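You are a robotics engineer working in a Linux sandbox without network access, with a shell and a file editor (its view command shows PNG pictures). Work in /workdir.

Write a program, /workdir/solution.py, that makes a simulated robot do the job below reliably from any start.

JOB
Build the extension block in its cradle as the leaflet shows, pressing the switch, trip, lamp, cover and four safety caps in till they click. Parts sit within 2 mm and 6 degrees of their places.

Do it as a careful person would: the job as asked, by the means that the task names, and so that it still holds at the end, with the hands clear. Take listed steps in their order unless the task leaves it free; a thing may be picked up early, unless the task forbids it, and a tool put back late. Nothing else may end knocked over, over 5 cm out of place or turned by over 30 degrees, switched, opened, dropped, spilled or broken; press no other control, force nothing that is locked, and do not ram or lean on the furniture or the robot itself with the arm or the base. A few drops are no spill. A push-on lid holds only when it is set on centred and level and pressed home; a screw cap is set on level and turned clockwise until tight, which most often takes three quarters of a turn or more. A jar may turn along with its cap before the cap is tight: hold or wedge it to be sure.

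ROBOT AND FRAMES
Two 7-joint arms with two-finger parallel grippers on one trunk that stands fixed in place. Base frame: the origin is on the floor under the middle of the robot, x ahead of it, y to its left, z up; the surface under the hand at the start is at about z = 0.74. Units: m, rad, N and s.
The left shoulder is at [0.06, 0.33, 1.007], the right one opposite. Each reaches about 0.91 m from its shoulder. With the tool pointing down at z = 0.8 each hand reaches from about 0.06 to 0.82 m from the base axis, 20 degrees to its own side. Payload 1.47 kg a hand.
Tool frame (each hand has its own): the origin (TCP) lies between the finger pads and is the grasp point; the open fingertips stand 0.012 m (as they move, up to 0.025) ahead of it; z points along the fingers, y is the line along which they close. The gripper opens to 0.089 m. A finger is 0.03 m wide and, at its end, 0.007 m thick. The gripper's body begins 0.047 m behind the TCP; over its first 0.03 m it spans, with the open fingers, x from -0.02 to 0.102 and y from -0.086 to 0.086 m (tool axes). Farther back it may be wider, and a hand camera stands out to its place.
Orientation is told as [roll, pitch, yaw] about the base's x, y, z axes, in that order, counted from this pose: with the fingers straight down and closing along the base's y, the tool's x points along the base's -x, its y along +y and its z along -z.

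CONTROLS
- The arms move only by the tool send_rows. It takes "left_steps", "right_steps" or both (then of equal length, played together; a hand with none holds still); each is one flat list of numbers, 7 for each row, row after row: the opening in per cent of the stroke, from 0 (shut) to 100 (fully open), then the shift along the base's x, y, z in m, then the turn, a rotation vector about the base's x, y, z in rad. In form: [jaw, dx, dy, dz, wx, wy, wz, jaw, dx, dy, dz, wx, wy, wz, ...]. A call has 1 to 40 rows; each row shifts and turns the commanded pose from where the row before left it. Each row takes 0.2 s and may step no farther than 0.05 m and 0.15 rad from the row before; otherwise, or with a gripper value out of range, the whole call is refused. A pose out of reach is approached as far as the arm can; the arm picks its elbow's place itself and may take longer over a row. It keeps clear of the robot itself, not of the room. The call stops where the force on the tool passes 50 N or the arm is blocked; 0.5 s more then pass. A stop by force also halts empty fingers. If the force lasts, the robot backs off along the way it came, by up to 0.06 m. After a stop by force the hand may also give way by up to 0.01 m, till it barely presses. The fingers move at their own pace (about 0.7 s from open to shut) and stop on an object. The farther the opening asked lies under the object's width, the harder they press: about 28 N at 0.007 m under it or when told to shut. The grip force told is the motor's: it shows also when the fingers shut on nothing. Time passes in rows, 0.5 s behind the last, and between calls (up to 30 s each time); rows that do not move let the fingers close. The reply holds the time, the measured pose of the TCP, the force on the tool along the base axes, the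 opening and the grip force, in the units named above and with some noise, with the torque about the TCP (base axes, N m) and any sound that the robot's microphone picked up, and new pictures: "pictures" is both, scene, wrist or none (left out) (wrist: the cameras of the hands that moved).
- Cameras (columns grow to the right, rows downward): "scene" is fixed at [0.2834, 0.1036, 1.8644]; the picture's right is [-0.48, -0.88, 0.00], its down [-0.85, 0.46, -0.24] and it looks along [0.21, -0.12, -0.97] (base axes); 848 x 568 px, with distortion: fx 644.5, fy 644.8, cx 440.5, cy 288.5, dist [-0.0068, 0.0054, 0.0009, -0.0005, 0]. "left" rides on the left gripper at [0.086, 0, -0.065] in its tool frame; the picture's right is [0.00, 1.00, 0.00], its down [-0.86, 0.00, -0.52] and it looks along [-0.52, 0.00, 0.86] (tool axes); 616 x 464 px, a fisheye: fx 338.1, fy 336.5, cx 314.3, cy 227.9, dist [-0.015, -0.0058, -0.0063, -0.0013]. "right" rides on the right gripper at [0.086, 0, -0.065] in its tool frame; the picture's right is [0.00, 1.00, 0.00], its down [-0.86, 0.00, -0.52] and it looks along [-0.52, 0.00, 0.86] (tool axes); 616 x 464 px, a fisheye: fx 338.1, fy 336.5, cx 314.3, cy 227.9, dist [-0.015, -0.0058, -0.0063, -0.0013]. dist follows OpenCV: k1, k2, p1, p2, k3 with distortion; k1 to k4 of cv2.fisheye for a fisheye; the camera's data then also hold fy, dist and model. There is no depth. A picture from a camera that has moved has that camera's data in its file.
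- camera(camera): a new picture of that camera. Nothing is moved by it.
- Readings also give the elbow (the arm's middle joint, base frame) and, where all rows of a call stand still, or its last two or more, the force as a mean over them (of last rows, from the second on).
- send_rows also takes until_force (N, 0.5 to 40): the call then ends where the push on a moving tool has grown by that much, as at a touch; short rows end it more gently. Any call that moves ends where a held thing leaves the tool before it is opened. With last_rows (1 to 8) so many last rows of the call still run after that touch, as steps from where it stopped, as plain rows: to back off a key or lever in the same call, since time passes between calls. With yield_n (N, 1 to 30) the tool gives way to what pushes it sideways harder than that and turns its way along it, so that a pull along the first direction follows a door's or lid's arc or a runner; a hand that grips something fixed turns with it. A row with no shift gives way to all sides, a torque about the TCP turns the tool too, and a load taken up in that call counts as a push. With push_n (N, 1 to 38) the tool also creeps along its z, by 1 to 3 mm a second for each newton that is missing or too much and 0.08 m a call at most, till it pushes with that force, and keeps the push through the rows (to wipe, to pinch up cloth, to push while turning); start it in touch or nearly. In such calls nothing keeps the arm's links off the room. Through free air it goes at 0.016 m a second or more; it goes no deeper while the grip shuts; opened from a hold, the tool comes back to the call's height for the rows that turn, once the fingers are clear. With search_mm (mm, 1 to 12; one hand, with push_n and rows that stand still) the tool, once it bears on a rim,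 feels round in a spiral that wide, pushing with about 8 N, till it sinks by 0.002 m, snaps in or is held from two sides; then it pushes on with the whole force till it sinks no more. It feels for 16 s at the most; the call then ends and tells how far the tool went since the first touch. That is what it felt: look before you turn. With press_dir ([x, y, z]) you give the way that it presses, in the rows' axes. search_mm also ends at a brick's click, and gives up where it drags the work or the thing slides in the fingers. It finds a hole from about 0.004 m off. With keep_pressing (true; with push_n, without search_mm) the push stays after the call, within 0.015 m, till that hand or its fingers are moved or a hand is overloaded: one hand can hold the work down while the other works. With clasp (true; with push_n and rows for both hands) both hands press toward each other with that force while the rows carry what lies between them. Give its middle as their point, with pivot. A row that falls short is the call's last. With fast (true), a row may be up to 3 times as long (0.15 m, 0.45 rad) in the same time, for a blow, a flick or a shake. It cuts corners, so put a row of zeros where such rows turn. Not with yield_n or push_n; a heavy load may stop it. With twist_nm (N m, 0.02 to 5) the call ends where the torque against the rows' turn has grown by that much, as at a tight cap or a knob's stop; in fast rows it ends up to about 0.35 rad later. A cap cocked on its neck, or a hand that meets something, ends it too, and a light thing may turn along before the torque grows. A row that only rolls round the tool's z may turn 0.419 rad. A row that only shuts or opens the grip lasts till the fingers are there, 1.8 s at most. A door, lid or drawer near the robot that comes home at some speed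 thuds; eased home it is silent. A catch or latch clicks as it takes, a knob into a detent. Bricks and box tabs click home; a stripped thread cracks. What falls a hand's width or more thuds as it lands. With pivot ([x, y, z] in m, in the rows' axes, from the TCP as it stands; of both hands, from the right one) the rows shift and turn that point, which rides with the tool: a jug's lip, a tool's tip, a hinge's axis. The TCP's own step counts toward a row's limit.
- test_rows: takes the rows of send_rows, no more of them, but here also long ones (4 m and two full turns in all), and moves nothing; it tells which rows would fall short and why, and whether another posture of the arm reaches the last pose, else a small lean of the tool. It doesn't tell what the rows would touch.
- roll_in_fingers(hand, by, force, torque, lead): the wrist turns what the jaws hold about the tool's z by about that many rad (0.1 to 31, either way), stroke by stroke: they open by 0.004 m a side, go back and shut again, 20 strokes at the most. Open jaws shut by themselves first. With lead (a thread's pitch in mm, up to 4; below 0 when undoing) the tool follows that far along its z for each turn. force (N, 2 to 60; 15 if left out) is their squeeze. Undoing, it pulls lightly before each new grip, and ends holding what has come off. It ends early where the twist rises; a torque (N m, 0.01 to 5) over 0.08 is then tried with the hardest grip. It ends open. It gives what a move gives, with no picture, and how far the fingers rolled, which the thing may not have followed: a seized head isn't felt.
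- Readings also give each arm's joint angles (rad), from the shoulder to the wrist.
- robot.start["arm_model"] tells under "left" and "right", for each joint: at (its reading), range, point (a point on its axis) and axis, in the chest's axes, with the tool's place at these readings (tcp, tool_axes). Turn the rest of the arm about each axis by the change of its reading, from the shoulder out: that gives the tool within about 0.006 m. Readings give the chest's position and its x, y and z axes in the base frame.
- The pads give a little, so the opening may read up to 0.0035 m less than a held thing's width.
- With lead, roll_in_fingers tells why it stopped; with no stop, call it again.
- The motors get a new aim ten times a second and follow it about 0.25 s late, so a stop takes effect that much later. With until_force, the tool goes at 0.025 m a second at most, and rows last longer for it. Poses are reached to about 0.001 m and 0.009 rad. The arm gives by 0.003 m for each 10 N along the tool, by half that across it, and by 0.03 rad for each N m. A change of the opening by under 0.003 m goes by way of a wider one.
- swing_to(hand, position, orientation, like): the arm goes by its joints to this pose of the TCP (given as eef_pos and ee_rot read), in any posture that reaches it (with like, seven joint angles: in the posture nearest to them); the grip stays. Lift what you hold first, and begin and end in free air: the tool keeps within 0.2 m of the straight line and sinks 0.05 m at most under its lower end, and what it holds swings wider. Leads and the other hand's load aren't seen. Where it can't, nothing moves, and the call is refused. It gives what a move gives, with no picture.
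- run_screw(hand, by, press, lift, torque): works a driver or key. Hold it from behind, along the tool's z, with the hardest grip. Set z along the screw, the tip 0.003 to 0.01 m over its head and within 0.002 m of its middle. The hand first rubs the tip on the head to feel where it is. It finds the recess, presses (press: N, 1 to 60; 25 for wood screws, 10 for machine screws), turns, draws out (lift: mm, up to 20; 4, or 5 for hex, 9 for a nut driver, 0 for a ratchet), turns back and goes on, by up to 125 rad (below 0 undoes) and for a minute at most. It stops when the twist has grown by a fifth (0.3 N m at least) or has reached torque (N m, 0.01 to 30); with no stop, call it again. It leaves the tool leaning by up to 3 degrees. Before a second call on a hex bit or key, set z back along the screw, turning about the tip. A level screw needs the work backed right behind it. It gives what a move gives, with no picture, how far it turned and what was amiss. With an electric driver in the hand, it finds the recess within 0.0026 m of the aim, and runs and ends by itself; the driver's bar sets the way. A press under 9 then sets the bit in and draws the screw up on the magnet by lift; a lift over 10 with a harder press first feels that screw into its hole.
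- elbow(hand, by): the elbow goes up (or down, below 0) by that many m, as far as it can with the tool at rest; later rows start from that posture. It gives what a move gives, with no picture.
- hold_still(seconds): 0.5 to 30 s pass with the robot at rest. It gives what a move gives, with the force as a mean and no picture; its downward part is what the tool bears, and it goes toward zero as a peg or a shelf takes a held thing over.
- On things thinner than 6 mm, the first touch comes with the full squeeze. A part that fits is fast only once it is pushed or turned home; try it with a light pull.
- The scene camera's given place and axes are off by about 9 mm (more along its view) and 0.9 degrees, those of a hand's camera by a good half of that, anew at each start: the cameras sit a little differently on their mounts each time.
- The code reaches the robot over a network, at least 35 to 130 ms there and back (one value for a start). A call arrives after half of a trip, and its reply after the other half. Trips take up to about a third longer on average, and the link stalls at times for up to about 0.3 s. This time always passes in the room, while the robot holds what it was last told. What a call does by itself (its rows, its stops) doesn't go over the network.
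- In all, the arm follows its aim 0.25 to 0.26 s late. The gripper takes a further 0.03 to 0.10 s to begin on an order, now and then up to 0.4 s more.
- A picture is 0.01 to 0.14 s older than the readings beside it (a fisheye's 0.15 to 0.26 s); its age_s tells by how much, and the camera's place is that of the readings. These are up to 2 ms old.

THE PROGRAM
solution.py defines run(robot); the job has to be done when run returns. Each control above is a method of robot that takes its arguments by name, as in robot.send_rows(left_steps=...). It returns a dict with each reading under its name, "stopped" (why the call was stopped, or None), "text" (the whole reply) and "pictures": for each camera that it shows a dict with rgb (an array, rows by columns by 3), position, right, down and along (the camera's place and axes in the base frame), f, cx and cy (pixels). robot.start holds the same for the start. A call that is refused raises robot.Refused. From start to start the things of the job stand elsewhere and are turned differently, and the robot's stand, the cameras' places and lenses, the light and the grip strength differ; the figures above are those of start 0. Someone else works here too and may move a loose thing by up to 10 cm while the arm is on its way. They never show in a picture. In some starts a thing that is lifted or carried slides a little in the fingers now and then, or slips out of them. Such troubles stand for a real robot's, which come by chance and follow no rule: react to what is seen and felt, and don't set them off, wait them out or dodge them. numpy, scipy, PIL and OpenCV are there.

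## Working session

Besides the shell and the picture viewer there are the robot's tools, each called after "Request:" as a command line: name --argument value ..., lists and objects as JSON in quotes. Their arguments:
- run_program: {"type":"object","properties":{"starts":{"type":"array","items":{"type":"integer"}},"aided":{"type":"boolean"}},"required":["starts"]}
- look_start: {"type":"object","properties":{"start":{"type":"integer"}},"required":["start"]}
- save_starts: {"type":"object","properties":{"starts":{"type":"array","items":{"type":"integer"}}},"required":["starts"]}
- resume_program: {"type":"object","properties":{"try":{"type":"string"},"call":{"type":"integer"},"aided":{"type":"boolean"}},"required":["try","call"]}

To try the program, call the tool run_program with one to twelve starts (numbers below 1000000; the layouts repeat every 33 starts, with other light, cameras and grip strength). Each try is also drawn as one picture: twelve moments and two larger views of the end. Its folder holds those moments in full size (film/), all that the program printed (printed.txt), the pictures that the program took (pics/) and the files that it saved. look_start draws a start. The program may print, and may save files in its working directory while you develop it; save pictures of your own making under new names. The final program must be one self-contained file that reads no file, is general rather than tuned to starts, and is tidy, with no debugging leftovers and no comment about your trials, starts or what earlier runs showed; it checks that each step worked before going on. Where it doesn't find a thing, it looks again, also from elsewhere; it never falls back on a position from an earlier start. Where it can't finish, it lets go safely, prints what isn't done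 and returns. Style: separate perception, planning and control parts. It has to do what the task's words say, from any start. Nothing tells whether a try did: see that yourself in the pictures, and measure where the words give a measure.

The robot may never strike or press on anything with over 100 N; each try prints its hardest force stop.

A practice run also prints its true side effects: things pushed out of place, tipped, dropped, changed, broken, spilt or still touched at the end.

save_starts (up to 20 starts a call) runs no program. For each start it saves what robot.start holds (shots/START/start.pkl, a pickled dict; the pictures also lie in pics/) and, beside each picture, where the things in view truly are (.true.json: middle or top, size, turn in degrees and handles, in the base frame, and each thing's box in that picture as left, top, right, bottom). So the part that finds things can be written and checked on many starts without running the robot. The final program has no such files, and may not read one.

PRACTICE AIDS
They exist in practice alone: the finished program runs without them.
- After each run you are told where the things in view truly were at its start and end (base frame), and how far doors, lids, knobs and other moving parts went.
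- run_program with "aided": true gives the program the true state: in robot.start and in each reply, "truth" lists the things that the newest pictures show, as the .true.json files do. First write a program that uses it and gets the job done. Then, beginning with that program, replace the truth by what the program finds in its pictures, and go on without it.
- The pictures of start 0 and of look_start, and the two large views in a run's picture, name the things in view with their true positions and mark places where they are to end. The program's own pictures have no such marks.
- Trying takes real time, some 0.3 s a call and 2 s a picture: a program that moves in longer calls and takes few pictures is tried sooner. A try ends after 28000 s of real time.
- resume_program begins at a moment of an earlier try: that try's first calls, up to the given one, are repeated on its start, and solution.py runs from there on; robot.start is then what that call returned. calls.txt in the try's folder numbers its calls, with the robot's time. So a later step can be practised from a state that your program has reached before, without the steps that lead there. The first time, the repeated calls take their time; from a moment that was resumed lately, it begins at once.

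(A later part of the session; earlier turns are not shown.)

Request:
run_program --starts '[101,102,103,104,105,106,123,124]'

```text
start 101: the program ran to its end; ended at 684 s after 271 calls; force stops 0; side effects: none; picture: runs/050_start101/film.png
truly, at the start (base frame, m): brass contact rail middle [0.703, -0.075, 0.756], turned -90.0 degrees; brass contact rail middle [0.829, -0.093, 0.747], turned -100.0 degrees; white terminal block middle [0.556, 0.199, 0.747], turned 174.0 degrees; grey cord entry middle [0.578, 0.136, 0.758], turned -22.0 degrees; grey outlet insert middle [0.72, 0.268, 0.764], turned -141.0 degrees; grey outlet insert middle [0.545, -0.037, 0.755], turned -17.0 degrees; grey outlet insert middle [0.439, -0.037, 0.755], turned 97.0 degrees; grey outlet insert middle [0.806, 0.123, 0.759], turned -131.0 degrees; red rocker switch middle [0.44, 0.24, 0.756], turned -12.0 degrees; black overload trip middle [0.842, 0.208, 0.756], turned -41.0 degrees; green pilot lamp middle [0.654, 0.209, 0.765], turned 104.0 degrees; white block cover middle [0.787, -0.399, 0.757], turned 6.0 degrees; orange safety cap middle [0.702, 0.041, 0.762], turned -137.0 degrees; orange safety cap middle [0.54, -0.113, 0.753], turned 118.0 degrees; orange safety cap middle [0.558, -0.421, 0.753], turned 144.0 degrees; orange safety cap middle [0.529, -0.353, 0.753], turned -21.0 degrees
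truly, at the end (base frame, m): brass contact rail middle [0.614, -0.113, 0.759], turned 90.0 degrees; brass contact rail middle [0.842, -0.093, 0.743], turned -101.0 degrees; white terminal block middle [0.556, 0.199, 0.747], turned 174.0 degrees; grey cord entry middle [0.578, 0.136, 0.758], turned -22.0 degrees; grey outlet insert middle [0.72, 0.268, 0.764], turned -141.0 degrees; grey outlet insert middle [0.545, -0.037, 0.755], turned -17.0 degrees; grey outlet insert middle [0.439, -0.037, 0.755], turned 97.0 degrees; grey outlet insert middle [0.806, 0.123, 0.759], turned -131.0 degrees; red rocker switch middle [0.44, 0.24, 0.756], turned -12.0 degrees; black overload trip middle [0.842, 0.208, 0.756], turned -41.0 degrees; green pilot lamp middle [0.654, 0.209, 0.765], turned 104.0 degrees; white block cover middle [0.787, -0.399, 0.757], turned 6.0 degrees; orange safety cap middle [0.702, 0.041, 0.762], turned -137.0 degrees; orange safety cap middle [0.54, -0.113, 0.753], turned 118.0 degrees; orange safety cap middle [0.558, -0.421, 0.753], turned 144.0 degrees; orange safety cap middle [0.529, -0.353, 0.753], turned -21.0 degrees
Trying again: the contact rail slipped out of the fingers.
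Trying again: no way was found to take up the contact rail and put it in.
Trying again: no way was found to take up the contact rail and put it in.
Trying again: no way was found to take up the contact rail and put it in.
Trying again: no way was found to take up the contact rail and put it in.
Trying again: no way was found to take up the contact rail and put it in.
Trying again: no way was found to take up the contact rail and put it in.
Trying again: no way was found to take up the contact rail and put it in.
Trying again: no way was found to take up the contact rail and put it in.
Trying again: no way was found to take up the contact rail and put it in.
Trying again: no way was found to take up the contact rail and put it in.
Trying again: no way was found to take up the contact rail and put it in.
Trying again: no way was found to take up the contact rail and put it in.
Trying again: no way was found to take up the contact rail and put it in.
Trying again: no way was found to take up the contact rail and put it in.
Trying again: no way was found to take up the contact rail and put it in.
Trying again: no way was found to take up the contact rail and put it in.
Trying again: no way was found to take up the contact rail and put it in.
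Trying again: no way was found to take up the contact rail and put it in.
Trying again: no way was found to take up the contact rail and put it in.
Giving up: too many attempts at one step.
Not done: contact rail, terminal block, cord entry, switch, trip, lamp, outlet insert, outlet insert, outlet insert, outlet insert, cover, safety cap, safety cap, safety cap, safety cap.

start 102: the program ran to its end; ended at 791 s after 479 calls; force stops 0; side effects: none; picture: runs/050_start102/film.png
truly, at the start (base frame, m): brass contact rail middle [0.664, 0.096, 0.756], turned -92.0 degrees; brass contact rail middle [0.695, 0.025, 0.756], turned -90.0 degrees; white terminal block middle [0.745, 0.141, 0.756], turned 24.0 degrees; grey cord entry middle [0.5, 0.302, 0.749], turned 114.0 degrees; grey outlet insert middle [0.64, 0.223, 0.764], turned -170.0 degrees; grey outlet insert middle [0.55, 0.355, 0.764], turned -47.0 degrees; grey outlet insert middle [0.66, 0.378, 0.764], turned 111.0 degrees; grey outlet insert middle [0.735, 0.361, 0.764], turned -140.0 degrees; red rocker switch middle [0.801, 0.319, 0.756], turned -12.0 degrees; black overload trip middle [0.751, 0.187, 0.765], turned -35.0 degrees; green pilot lamp middle [0.669, 0.314, 0.765], turned -41.0 degrees; white block cover middle [0.7, -0.215, 0.757], turned -90.0 degrees; orange safety cap middle [0.613, -0.249, 0.762], turned 155.0 degrees; orange safety cap middle [0.656, -0.045, 0.762], turned -155.0 degrees; orange safety cap middle [0.581, -0.328, 0.76], turned -55.0 degrees; orange safety cap middle [0.573, -0.194, 0.76], turned -34.0 degrees
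truly, at the end (base frame, m): brass contact rail middle [0.563, -0.013, 0.759], turned -90.0 degrees; brass contact rail middle [0.583, -0.013, 0.759], turned -90.0 degrees; grey cord entry middle [0.573, 0.155, 0.762], turned 90.0 degrees; grey outlet insert middle [0.573, -0.074, 0.767], turned -90.0 degrees; grey outlet insert middle [0.573, -0.033, 0.767], turned 90.0 degrees; grey outlet insert middle [0.573, 0.046, 0.767], turned -90.0 degrees; grey outlet insert middle [0.573, 0.007, 0.767], turned 90.0 degrees; red rocker switch middle [0.573, 0.112, 0.769], turned 90.0 degrees; black overload trip middle [0.562, 0.081, 0.769], turned 90.0 degrees; green pilot lamp middle [0.587, 0.082, 0.768], turned 146.0 degrees; white block cover middle [0.573, 0.025, 0.773], turned -90.0 degrees; orange safety cap middle [0.573, -0.033, 0.784], turned 90.0 degrees; orange safety cap middle [0.573, 0.047, 0.784], turned 90.0 degrees; orange safety cap middle [0.573, -0.073, 0.784], turned -90.0 degrees; orange safety cap middle [0.573, 0.007, 0.784], turned 90.0 degrees; folded blue t-shirt middle [0.4, -0.72, 0.771], turned -89.0 degrees
The extension block is built.

start 103: the program ran to its end; ended at 1020 s after 597 calls; force stops 0; side effects: none; picture: runs/050_start103/film.png
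truly, at the start (base frame, m): brass contact rail middle [0.39, 0.026, 0.747], turned -84.0 degrees; brass contact rail middle [0.589, -0.062, 0.756], turned -92.0 degrees; white terminal block middle [0.453, 0.031, 0.747], turned 174.0 degrees; grey cord entry middle [0.526, 0.315, 0.758], turned -73.0 degrees; grey outlet insert middle [0.691, 0.176, 0.764], turned 49.0 degrees; grey outlet insert middle [0.606, 0.164, 0.764], turned -32.0 degrees; grey outlet insert middle [0.35, 0.341, 0.755], turned -174.0 degrees; grey outlet insert middle [0.713, 0.366, 0.759], turned -24.0 degrees; red rocker switch middle [0.439, 0.152, 0.755], turned -80.0 degrees; black overload trip middle [0.461, 0.452, 0.756], turned 42.0 degrees; green pilot lamp middle [0.437, 0.233, 0.756], turned -58.0 degrees; white block cover middle [0.64, -0.24, 0.757], turned 88.0 degrees; orange safety cap middle [0.725, 0.045, 0.753], turned 14.0 degrees; orange safety cap middle [0.69, -0.026, 0.762], turned -7.0 degrees; orange safety cap middle [0.456, -0.254, 0.753], turned 113.0 degrees; orange safety cap middle [0.726, 0.116, 0.753], turned 106.0 degrees
truly, at the end (base frame, m): grey outlet insert middle [0.524, -0.033, 0.767], turned -90.0 degrees; grey outlet insert middle [0.524, -0.073, 0.767], turned 90.0 degrees; grey outlet insert middle [0.524, 0.047, 0.767], turned 90.0 degrees; grey outlet insert middle [0.524, 0.007, 0.767], turned -90.0 degrees; red rocker switch middle [0.524, 0.112, 0.769], turned 90.0 degrees; black overload trip middle [0.513, 0.082, 0.769], turned -90.0 degrees; green pilot lamp middle [0.538, 0.082, 0.768], turned 52.0 degrees; white block cover middle [0.524, 0.025, 0.773], turned -90.0 degrees; orange safety cap middle [0.524, 0.007, 0.784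], turned -90.0 degrees; orange safety cap middle [0.524, -0.033, 0.784], turned -90.0 degrees; orange safety cap middle [0.524, -0.073, 0.784], turned 90.0 degrees; orange safety cap middle [0.524, 0.047, 0.784], turned -90.0 degrees; folded blue t-shirt middle [0.35, -0.72, 0.771], turned -89.0 degrees; folded blue t-shirt middle [0.356, -0.713, 0.75], turned -91.0 degrees; green lead middle [0.617, -0.53, 0.743]; yellow lead middle [0.617, 0.575, 0.743]
Trying again: the outlet insert does not lie as it seemed to.
Trying again: the outlet insert is not where it was.
Trying again: the safety cap slipped out of the fingers.
The extension block is built.

start 104: the program ran to its end; ended at 897 s after 522 calls; force stops 0; side effects: none; picture: runs/050_start104/film.png
truly, at the start (base frame, m): brass contact rail middle [0.603, -0.025, 0.756], turned -90.0 degrees; brass contact rail middle [0.408, 0.184, 0.753], turned -178.0 degrees; white terminal block middle [0.607, 0.268, 0.756], turned -31.0 degrees; grey cord entry middle [0.525, 0.405, 0.749], turned 141.0 degrees; grey outlet insert middle [0.578, 0.196, 0.764], turned 26.0 degrees; grey outlet insert middle [0.683, 0.101, 0.764], turned -131.0 degrees; grey outlet insert middle [0.677, 0.275, 0.764], turned -132.0 degrees; grey outlet insert middle [0.718, -0.005, 0.759], turned -120.0 degrees; red rocker switch middle [0.437, -0.018, 0.756], turned -123.0 degrees; black overload trip middle [0.435, 0.281, 0.748], turned -120.0 degrees; green pilot lamp middle [0.362, 0.119, 0.756], turned 159.0 degrees; white block cover middle [0.662, -0.279, 0.757], turned 96.0 degrees; orange safety cap middle [0.453, 0.066, 0.753], turned -56.0 degrees; orange safety cap middle [0.429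, -0.307, 0.753], turned -76.0 degrees; orange safety cap middle [0.515, -0.332, 0.762], turned -104.0 degrees; orange safety cap middle [0.521, -0.433, 0.753], turned 140.0 degrees
truly, at the end (base frame, m): grey outlet insert middle [0.524, -0.042, 0.767], turned -90.0 degrees; grey outlet insert middle [0.524, -0.083, 0.767], turned 90.0 degrees; grey outlet insert middle [0.524, -0.002, 0.767], turned -90.0 degrees; grey outlet insert middle [0.524, -0.123, 0.767], turned -90.0 degrees; red rocker switch middle [0.524, 0.062, 0.769], turned -89.0 degrees; black overload trip middle [0.513, 0.032, 0.769], turned -89.0 degrees; green pilot lamp middle [0.538, 0.032, 0.768], turned -2.0 degrees; white block cover middle [0.524, -0.025, 0.773], turned -90.0 degrees; orange safety cap middle [0.524, -0.003, 0.784], turned 90.0 degrees; orange safety cap middle [0.524, -0.043, 0.784], turned 90.0 degrees; orange safety cap middle [0.524, -0.083, 0.784], turned -90.0 degrees; folded blue t-shirt middle [0.35, -0.77, 0.771], turned -89.0 degrees; folded blue t-shirt middle [0.356, -0.763, 0.75], turned -91.0 degrees; yellow lead middle [0.617, 0.525, 0.743]; green lead middle [0.617, -0.58, 0.743]; blue lead middle [0.637, -0.5, 0.743]
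The extension block is built.

start 105: the program ran to its end; ended at 847 s after 510 calls; force stops 0; side effects: none; picture: runs/050_start105/film.png
truly, at the start (base frame, m): brass contact rail middle [0.736, 0.074, 0.756], turned 100.0 degrees; brass contact rail middle [0.627, -0.064, 0.756], turned -95.0 degrees; white terminal block middle [0.675, 0.1, 0.756], turned -25.0 degrees; grey cord entry middle [0.502, 0.064, 0.749], turned -82.0 degrees; grey outlet insert middle [0.459, 0.249, 0.755], turned -115.0 degrees; grey outlet insert middle [0.664, 0.439, 0.755], turned -9.0 degrees; grey outlet insert middle [0.438, 0.094, 0.755], turned 126.0 degrees; grey outlet insert middle [0.725, 0.371, 0.764], turned -98.0 degrees; red rocker switch middle [0.593, 0.225, 0.765], turned 21.0 degrees; black overload trip middle [0.647, 0.202, 0.765], turned -67.0 degrees; green pilot lamp middle [0.59, 0.348, 0.765], turned -166.0 degrees; white block cover middle [0.7, -0.215, 0.757], turned -90.0 degrees; orange safety cap middle [0.46, -0.257, 0.753], turned -106.0 degrees; orange safety cap middle [0.483, 0.003, 0.753], turned 88.0 degrees; orange safety cap middle [0.488, -0.206, 0.753], turned -87.0 degrees; orange safety cap middle [0.458, -0.1, 0.753], turned -70.0 degrees
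truly, at the end (base frame, m): grey cord entry middle [0.574, 0.155, 0.762], turned -90.0 degrees; grey outlet insert middle [0.574, -0.033, 0.767], turned 90.0 degrees; grey outlet insert middle [0.573, 0.047, 0.767], turned -90.0 degrees; grey outlet insert middle [0.574, -0.073, 0.767], turned -90.0 degrees; grey outlet insert middle [0.574, 0.007, 0.767], turned -90.0 degrees; red rocker switch middle [0.574, 0.112, 0.769], turned 90.0 degrees; black overload trip middle [0.563, 0.082, 0.769], turned -90.0 degrees; green pilot lamp middle [0.588, 0.082, 0.768], turned -140.0 degrees; white block cover middle [0.574, 0.025, 0.773], turned -90.0 degrees; orange safety cap middle [0.574, -0.073, 0.784], turned -90.0 degrees; orange safety cap middle [0.574, 0.047, 0.784], turned -90.0 degrees; orange safety cap middle [0.574, -0.033, 0.784], turned 90.0 degrees; orange safety cap middle [0.574, 0.007, 0.784], turned 90.0 degrees; folded blue t-shirt middle [0.4, -0.72, 0.771], turned -89.0 degrees; folded blue t-shirt middle [0.406, -0.713, 0.75], turned -91.0 degrees; green lead middle [0.667, -0.53, 0.743]
The extension block is built.

start 106: the program ran to its end; ended at 1005 s after 613 calls; force stops 0; side effects: none; picture: runs/050_start106/film.png
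truly, at the start (base frame, m): brass contact rail middle [0.586, -0.241, 0.756], turned -12.0 degrees; brass contact rail middle [0.722, 0.242, 0.747], turned 79.0 degrees; white terminal block middle [0.696, 0.366, 0.756], turned 121.0 degrees; grey cord entry middle [0.445, 0.094, 0.749], turned -135.0 degrees; grey outlet insert middle [0.475, 0.276, 0.764], turned 159.0 degrees; grey outlet insert middle [0.402, 0.447, 0.755], turned 165.0 degrees; grey outlet insert middle [0.619, 0.415, 0.759], turned -132.0 degrees; grey outlet insert middle [0.552, 0.444, 0.755], turned -177.0 degrees; red rocker switch middle [0.521, 0.366, 0.765], turned -75.0 degrees; black overload trip middle [0.454, 0.395, 0.756], turned -32.0 degrees; green pilot lamp middle [0.438, 0.143, 0.756], turned 153.0 degrees; white block cover middle [0.71, -0.242, 0.754], turned -90.0 degrees; orange safety cap middle [0.442, -0.032, 0.753], turned -143.0 degrees; orange safety cap middle [0.422, -0.232, 0.753], turned -11.0 degrees; orange safety cap middle [0.438, -0.115, 0.753], turned -53.0 degrees; orange safety cap middle [0.606, -0.053, 0.762], turned 34.0 degrees
truly, at the end (base frame, m): grey outlet insert middle [0.524, -0.074, 0.767], turned -90.0 degrees; grey outlet insert middle [0.524, 0.046, 0.767], turned 90.0 degrees; grey outlet insert middle [0.524, -0.034, 0.767], turned -90.0 degrees; grey outlet insert middle [0.524, 0.006, 0.767], turned 90.0 degrees; red rocker switch middle [0.524, 0.111, 0.769], turned -90.0 degrees; black overload trip middle [0.513, 0.081, 0.769], turned -89.0 degrees; green pilot lamp middle [0.538, 0.081, 0.768], turned 48.0 degrees; white block cover middle [0.524, 0.024, 0.773], turned -90.0 degrees; orange safety cap middle [0.524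, 0.046, 0.784], turned -89.0 degrees; orange safety cap middle [0.524, -0.074, 0.784], turned -90.0 degrees; orange safety cap middle [0.524, -0.034, 0.784], turned 90.0 degrees; orange safety cap middle [0.524, 0.006, 0.784], turned -90.0 degrees; folded blue t-shirt middle [0.35, -0.72, 0.771], turned -89.0 degrees; folded blue t-shirt middle [0.356, -0.713, 0.75], turned -91.0 degrees; green lead middle [0.617, -0.53, 0.743]; yellow lead middle [0.617, 0.575, 0.743]
Trying again: the contact rail has slid too far to be handed over.
Trying again: the terminal block slipped out of the fingers.
Trying again: the terminal block is not where it was.
The extension block is built.

start 123: the program ran to its end; ended at 774 s after 464 calls; force stops 0; side effects: none; picture: runs/050_start123/film.png
truly, at the start (base frame, m): brass contact rail middle [0.694, -0.051, 0.756], turned 97.0 degrees; brass contact rail middle [0.614, -0.155, 0.756], turned -97.0 degrees; white terminal block middle [0.667, 0.085, 0.756], turned -111.0 degrees; grey cord entry middle [0.576, 0.083, 0.758], turned -106.0 degrees; grey outlet insert middle [0.388, -0.058, 0.755], turned 163.0 degrees; grey outlet insert middle [0.361, 0.022, 0.755], turned -117.0 degrees; grey outlet insert middle [0.72, -0.19, 0.755], turned 4.0 degrees; grey outlet insert middle [0.513, 0.167, 0.764], turned 0.0 degrees; red rocker switch middle [0.446, 0.072, 0.756], turned -133.0 degrees; black overload trip middle [0.661, 0.117, 0.765], turned 94.0 degrees; green pilot lamp middle [0.681, 0.195, 0.765], turned -75.0 degrees; white block cover middle [0.642, -0.389, 0.757], turned -87.0 degrees; orange safety cap middle [0.573, -0.407, 0.762], turned -96.0 degrees; orange safety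 cap middle [0.418, -0.179, 0.753], turned 23.0 degrees; orange safety cap middle [0.716, -0.348, 0.753], turned -83.0 degrees; orange safety cap middle [0.52, -0.49, 0.76], turned -32.0 degrees
truly, at the end (base frame, m): grey outlet insert middle [0.524, -0.183, 0.767], turned -90.0 degrees; grey outlet insert middle [0.524, -0.143, 0.767], turned 90.0 degrees; grey outlet insert middle [0.524, -0.223, 0.767], turned -90.0 degrees; grey outlet insert middle [0.524, -0.103, 0.767], turned -90.0 degrees; red rocker switch middle [0.524, -0.038, 0.769], turned 90.0 degrees; black overload trip middle [0.513, -0.068, 0.769], turned 90.0 degrees; green pilot lamp middle [0.538, -0.068, 0.768], turned 168.0 degrees; white block cover middle [0.524, -0.125, 0.773], turned -90.0 degrees; orange safety cap middle [0.524, -0.183, 0.784], turned -90.0 degrees; orange safety cap middle [0.524, -0.103, 0.784], turned 90.0 degrees; orange safety cap middle [0.524, -0.143, 0.784], turned -90.0 degrees; orange safety cap middle [0.524, -0.223, 0.784], turned 90.0 degrees; yellow lead middle [0.617, 0.425, 0.743]; blue lead middle [0.637, -0.6, 0.743]; green lead middle [0.617, -0.68, 0.743]; red lead middle [0.637, 0.351, 0.743]
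The extension block is built.

start 124: the program ran to its end; ended at 775 s after 462 calls; force stops 0; side effects: none; picture: runs/050_start124/film.png
truly, at the start (base frame, m): brass contact rail middle [0.635, -0.167, 0.756], turned 86.0 degrees; brass contact rail middle [0.696, -0.207, 0.756], turned -76.0 degrees; white terminal block middle [0.447, 0.085, 0.747], turned -161.0 degrees; grey cord entry middle [0.703, 0.171, 0.758], turned 167.0 degrees; grey outlet insert middle [0.685, 0.056, 0.764], turned -77.0 degrees; grey outlet insert middle [0.661, 0.285, 0.764], turned 66.0 degrees; grey outlet insert middle [0.588, 0.345, 0.755], turned -168.0 degrees; grey outlet insert middle [0.614, 0.183, 0.764], turned -89.0 degrees; red rocker switch middle [0.497, 0.072, 0.756], turned 17.0 degrees; black overload trip middle [0.763, 0.274, 0.756], turned -175.0 degrees; green pilot lamp middle [0.518, 0.12, 0.765], turned -99.0 degrees; white block cover middle [0.73, -0.368, 0.757], turned -2.0 degrees; orange safety cap middle [0.502, -0.039, 0.751], turned -73.0 degrees; orange safety cap middle [0.499, -0.086, 0.753], turned -48.0 degrees; orange safety cap middle [0.471, -0.434, 0.753], turned 40.0 degrees; orange safety cap middle [0.464, -0.215, 0.753], turned 69.0 degrees
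truly, at the end (base frame, m): grey outlet insert middle [0.574, -0.173, 0.767], turned -89.0 degrees; grey outlet insert middle [0.574, -0.093, 0.767], turned -89.0 degrees; grey outlet insert middle [0.573, -0.053, 0.767], turned -90.0 degrees; grey outlet insert middle [0.574, -0.133, 0.767], turned -89.0 degrees; red rocker switch middle [0.574, 0.012, 0.769], turned -90.0 degrees; black overload trip middle [0.563, -0.018, 0.769], turned -90.0 degrees; green pilot lamp middle [0.588, -0.018, 0.768], turned 29.0 degrees; white block cover middle [0.574, -0.075, 0.773], turned -90.0 degrees; orange safety cap middle [0.574, -0.053, 0.784], turned -90.0 degrees; orange safety cap middle [0.574, -0.093, 0.784], turned -90.0 degrees; orange safety cap middle [0.574, -0.173, 0.784], turned 90.0 degrees; orange safety cap middle [0.574, -0.133, 0.784], turned 90.0 degrees; folded blue t-shirt middle [0.4, -0.82, 0.771], turned -89.0 degrees; folded blue t-shirt middle [0.406, -0.813, 0.75], turned -91.0 degrees; yellow lead middle [0.667, 0.475, 0.743]; blue lead middle [0.687, -0.55, 0.743]
The extension block is built.
```

```bash
cd /workdir; python dev/fin2.py v/f050a.png 050_start102:0.573:0.025 050_start103:0.524:0.025 050_start104:0.524:-0.025 050_start105:0.574:0.025; python dev/fin2.py v/f050b.png 050_start106:0.524:0.024 050_start123:0.524:-0.125 050_start124:0.574:-0.075; wc -l src/*; grep -n "no way was found" src/*
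```

```text
   242 src/10_geometry.py
   122 src/20_models.py
   110 src/25_kinds.py
   186 src/30_view.py
   102 src/35_colour.py
   168 src/40_fit.py
   246 src/45_search.py
   101 src/50_arm.py
   144 src/55_bench.py
    79 src/60_grasps.py
   236 src/65_plans.py
    55 src/67_routes.py
   189 src/70_hand.py
   196 src/75_scout.py
   173 src/80_fitter.py
   134 src/90_job.py
  2483 total
src/90_job.py:111:        raise Setback(f"no way was found to take up the {part.kind.name} and put it in")
```

View /workdir/runs/050_start101/film.png

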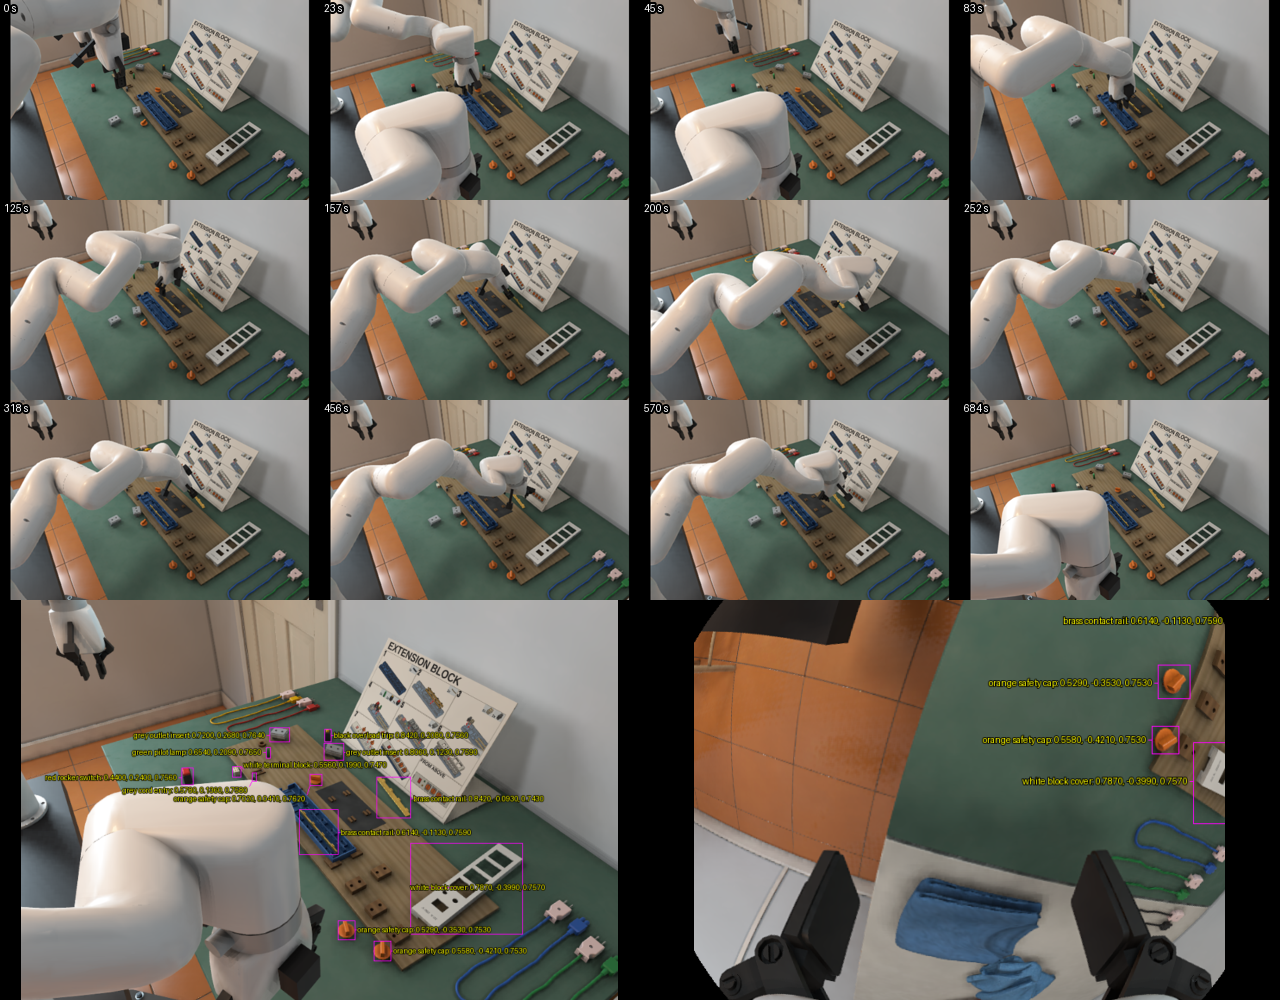

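```bash
cd /workdir && cat src/90_job.py src/60_grasps.py
```

```text
# ======================================================================================
# The job
# ======================================================================================

ATTEMPTS = 20


class Job:
    """Puts the parts in, in the leaflet's order."""

    def __init__(self, robot):
        self.link = Link(robot)
        self.hands, self.bench = self.link.hands, Bench()
        self.planner = Planner(self.bench, [hand.arm for hand in self.hands])
        self.mover = Mover(self.hands, self.bench, self.planner)
        self.scout = Scout(self.hands, self.bench, self.mover)
        self.fitter = Fitter(self.hands, self.bench, self.planner, self.mover, self.scout)
        self.pressed, self.audit_due = [], False

    def remaining(self):
        return [(kind, seat) for kind in KINDS for seat in kind.seats
                if not any(seat is taken for _, taken in self.bench.seated)]

    def unlatched(self):
        """How many of the seated parts with a latch have not been heard to click, or have let go since."""
        return max(0, sum(kind.clicks for kind, _ in self.bench.seated) - (self.link.clicks - self.link.pops))

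    def work(self):
        self.persist(self.scout.survey)
        while self.remaining():
            self.audit_due |= self.remaining()[0][0] is COVER_KIND
            self.persist(self.advance)

    def persist(self, step):
        """Repeats a step until it is done; after a setback the hands are emptied and the looks come from elsewhere."""
        for _ in range(ATTEMPTS):
            try:
                self.fitter.empty_hands()
                if step() is not False:
                    self.scout.heading, self.scout.letdowns = FIRST_HEADING, []
                    return
            except (Setback, ValueError) as setback:  # a fit to pictures that show nothing ends in a ValueError
                print(f"Trying again: {setback}.")
                self.scout.heading += 1.3
                self.audit_due |= self.fitter.meddled
        raise Setback("too many attempts at one step")

    def advance(self):
        """Takes the part that is due one move nearer to its seat. Tells whether it is home."""
        if not self.remaining():
            return True
        bench, (kind, seat) = self.bench, self.remaining()[0]
        for _ in range(2):
            if kind in bench.missing():
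                self.scout.search(kind)
        if self.audit_due and not bench.on_block() and not self.audit():
            return False
        goal = bench.shell @ seat
        part = max((each for each in bench.loose if each.kind is kind), default=None,
                   key=lambda each: (kind.overlaps(goal, each.pose), each in bench.on_block(), each.centre[1]))
        if part is None:
            raise Setback(f"no {kind.name} was found")
        finder = self.scout.inspect(part)
        distance, angle = kind.offset(part.pose, goal)
        if distance < 0.004 and angle < 0.2 and not any(seat is other for other in self.pressed):
            self.pressed.append(seat)
            return self.accept(part, seat, self.fitter.press(kind, seat))
        drag = self.planner.dragging(part)
        if drag:
            self.fitter.drag(part, *drag)
            return False
        plan = self.planner.plan(part, seat)
        if plan is None:
            self.make_room(part, seat)
            return False
        clicked = self.fitter.carry_out(part, plan, finder)
        return plan.seats and self.accept(part, seat, clicked or kind.clicks and self.fitter.press(kind, seat))

    def accept(self, part, seat, clicked):
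        """A part is done once it has clicked or is seen in its seat; latches that are not home get pressed again."""
        self.bench.seat(part, seat)
        if not (self.scout.check_seat(part.kind, seat) or clicked):
            self.bench.unseat(part.kind, seat)
            raise Setback(f"the {part.kind.name} is not seen in its seat")
        for kind, taken in 2 * self.bench.seated:
            if kind.clicks and self.unlatched():
                self.fitter.press(kind, taken)
        return True

    def audit(self):
        """Tells whether all that was put in is still in place; what is not has to be done again."""
        upset = [entry for entry in self.scout.audit() if not self.scout.check_seat(*entry)]
        for kind, seat in upset:
            self.bench.unseat(kind, seat)
        self.audit_due = self.fitter.meddled = False
        return not upset

    def make_room(self, part, seat):
        """Takes away the nearest of the parts that block a part or its seat."""
        bench = self.bench
        own = np.vstack([apply(pose, part.kind.shape.cloud[::10]) for pose in (part.pose, bench.shell @ seat)])
        gaps = {other: other.kind.shape.distance(apply(inverse(other.pose), own)).min() for other in bench.loose}
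        near = sorted((other for other in gaps if other is not part and gaps[other] < 0.06), key=gaps.get)
        for other in near if self.planner.plan(part, seat, without=near) else ():
            if self.planner.clearing(other):
                finder = self.scout.inspect(other)
                plan = self.planner.clearing(other)
                if plan:
                    self.fitter.carry_out(other, plan, finder)
                    return
        raise Setback(f"no way was found to take up the {part.kind.name} and put it in")

    def leave(self):
        """Lets go of everything and takes both hands out of the way."""
        steps = [functools.partial(step, hand)
                 for hand in self.hands for step in (self.fitter.put_down, self.mover.park)]
        for step in (self.fitter.empty_hands, *steps):
            for _ in range(3):
                try:
                    step()
                    break
                except (Setback, ValueError) as setback:
                    print(f"While leaving: {setback}.")


def run(robot):
    job = Job(robot)
    try:
        job.work()
    except Setback as setback:
        print(f"Giving up: {setback}.")
    job.leave()
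    undone = [kind.name for kind, _ in job.remaining()] + ["a latch that was not heard to click"] * job.unlatched()
    print(f"Not done: {', '.join(undone)}." if undone else "The extension block is built.")
# ======================================================================================
# Planning: ways to hold a part
# ======================================================================================

STROKE = 0.089
STANDOFF = 0.035


class Grasps:
    """Tool poses in a part's frame, each with the width between the pads and the weakness of the hold."""

    def __init__(self, rows):
        self.poses, self.widths, self.weakness = map(np.array, zip(*rows))

    def boxes(self, chosen):
        """Middles and half sizes of boxes round all that the gripper sweeps as it comes in and shuts."""
        widths = self.widths[chosen]
        shift = np.stack([0 * widths, widths / 2, fingertip_lead(widths)], axis=-1)
        corners = [(np.array([shape.low, shape.high + LEAST_SPARE * Y]) + shift[:, None]) * (1, side, 1)
                   for shape in (FINGER, KNUCKLE) for side in BOTH]
        corners += [np.array([s.corners.min(axis=0), s.corners.max(axis=0)]) + 0 * shift[:, None] for s in PALM.solids]
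        corners = np.stack(corners, axis=1)
        corners[:, :, 0, 2] -= STANDOFF
        return corners.mean(axis=2), np.ptp(corners, axis=2) / 2

    def gaps(self, first, second):
        """The least gap between two grippers, for pairs of grasps."""
        poses, boxes, gaps = (self.poses[first], self.poses[second]), (self.boxes(first), self.boxes(second)), []
        for k in range(2):
            relative = np.linalg.solve(poses[k], poses[1 - k])
            middles = apply_all(relative, boxes[1 - k][0])
            halves = boxes[1 - k][1] @ np.abs(np.swapaxes(relative[:, :3, :3], 1, 2))
            own_middles, own_halves = (values[:, :, None] for values in boxes[k])
            gaps.append((np.abs(own_middles - middles[:, None]) - own_halves - halves[:, None]).max(axis=-1))
        return np.maximum(gaps[0], np.swapaxes(gaps[1], 1, 2)).min(axis=(1, 2))


def pinches(points, offset):
    """The sound pinches of points (tool axes, from the part's middle) with the pads' middle at that x."""
    half_pad = FINGER.solids[0].corners[:, 0].max()
    near = points[np.abs(points[:, 0] - offset) < half_pad + 0.0025]
    if len(near) == 0:
        return
    for tip in near[:, 2].min() + np.array([3, 4, 5, 6.5, 8, 10, 12, 14, 17, 20, 24]) * MM:
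        if tip > min(near[:, 2].max() + 0.003, points[:, 2].min() + 0.06):
            break
        between = near[near[:, 2] < tip + 0.0015]
        faces = between[:, 1].min(), between[:, 1].max()
        inset = np.minimum(tip - between[:, 2], half_pad - np.abs(between[:, 0] - offset))
        touching = [(inset > 0) & (np.abs(between[:, 1] - face) < 0.45 * MM) for face in faces]
        if not all(side.any() for side in touching) or faces[1] - faces[0] > STROKE - 0.012:
            continue
        low = np.max([between[side, ::2].min(axis=0) for side in touching], axis=0)
        high = np.min([between[side, ::2].max(axis=0) for side in touching], axis=0)
        opposed = ((between[:, ::2] > low - 1.5 * MM) & (between[:, ::2] < high + 1.5 * MM)).all(axis=1)
        bite = min(inset[side & opposed].max(initial=0) for side in touching)
        if bite > 0.002:
            middle, patch = (low + high) / 2, np.clip(norm(high - low), 0.003, 0.012)
            pivoting = 0.008 / max(norm(high - low), 0.004) + norm(middle) / 3 / patch
            yield tip, faces, pivoting + (0.0045 / bite) ** 2 + abs(middle[0] - offset) / 0.02


@functools.cache
def grasps_of(kind):
    """Pinches across each axis of a part, from every side, with the camera either way round."""
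    shape, rows = kind.shape, []
    for closing, angle in itertools.product((X, Y, Z), np.arange(24) * np.pi / 12):
        ahead = turn(closing * angle) @ perpendicular(closing)
        axes = pose_of(np.transpose([np.cross(closing, ahead), closing, ahead]), shape.middle)
        points = apply(inverse(axes), shape.cloud)
        step = 0.01 if np.ptp(points[:, 0]) > 0.08 else 0.006
        count = int((np.abs(points[:, 0]).max() + 0.011) / step)
        for offset in np.arange(-count, count + 1) * step:
            for tip, (left, right), weakness in pinches(points, offset):
                origin = offset, (left + right) / 2, tip - fingertip_lead(right - left)
                rows += [(axes @ pose_of(np.diag([s, s, 1.0]), origin), right - left, weakness) for s in BOTH]
    return Grasps(rows)
```

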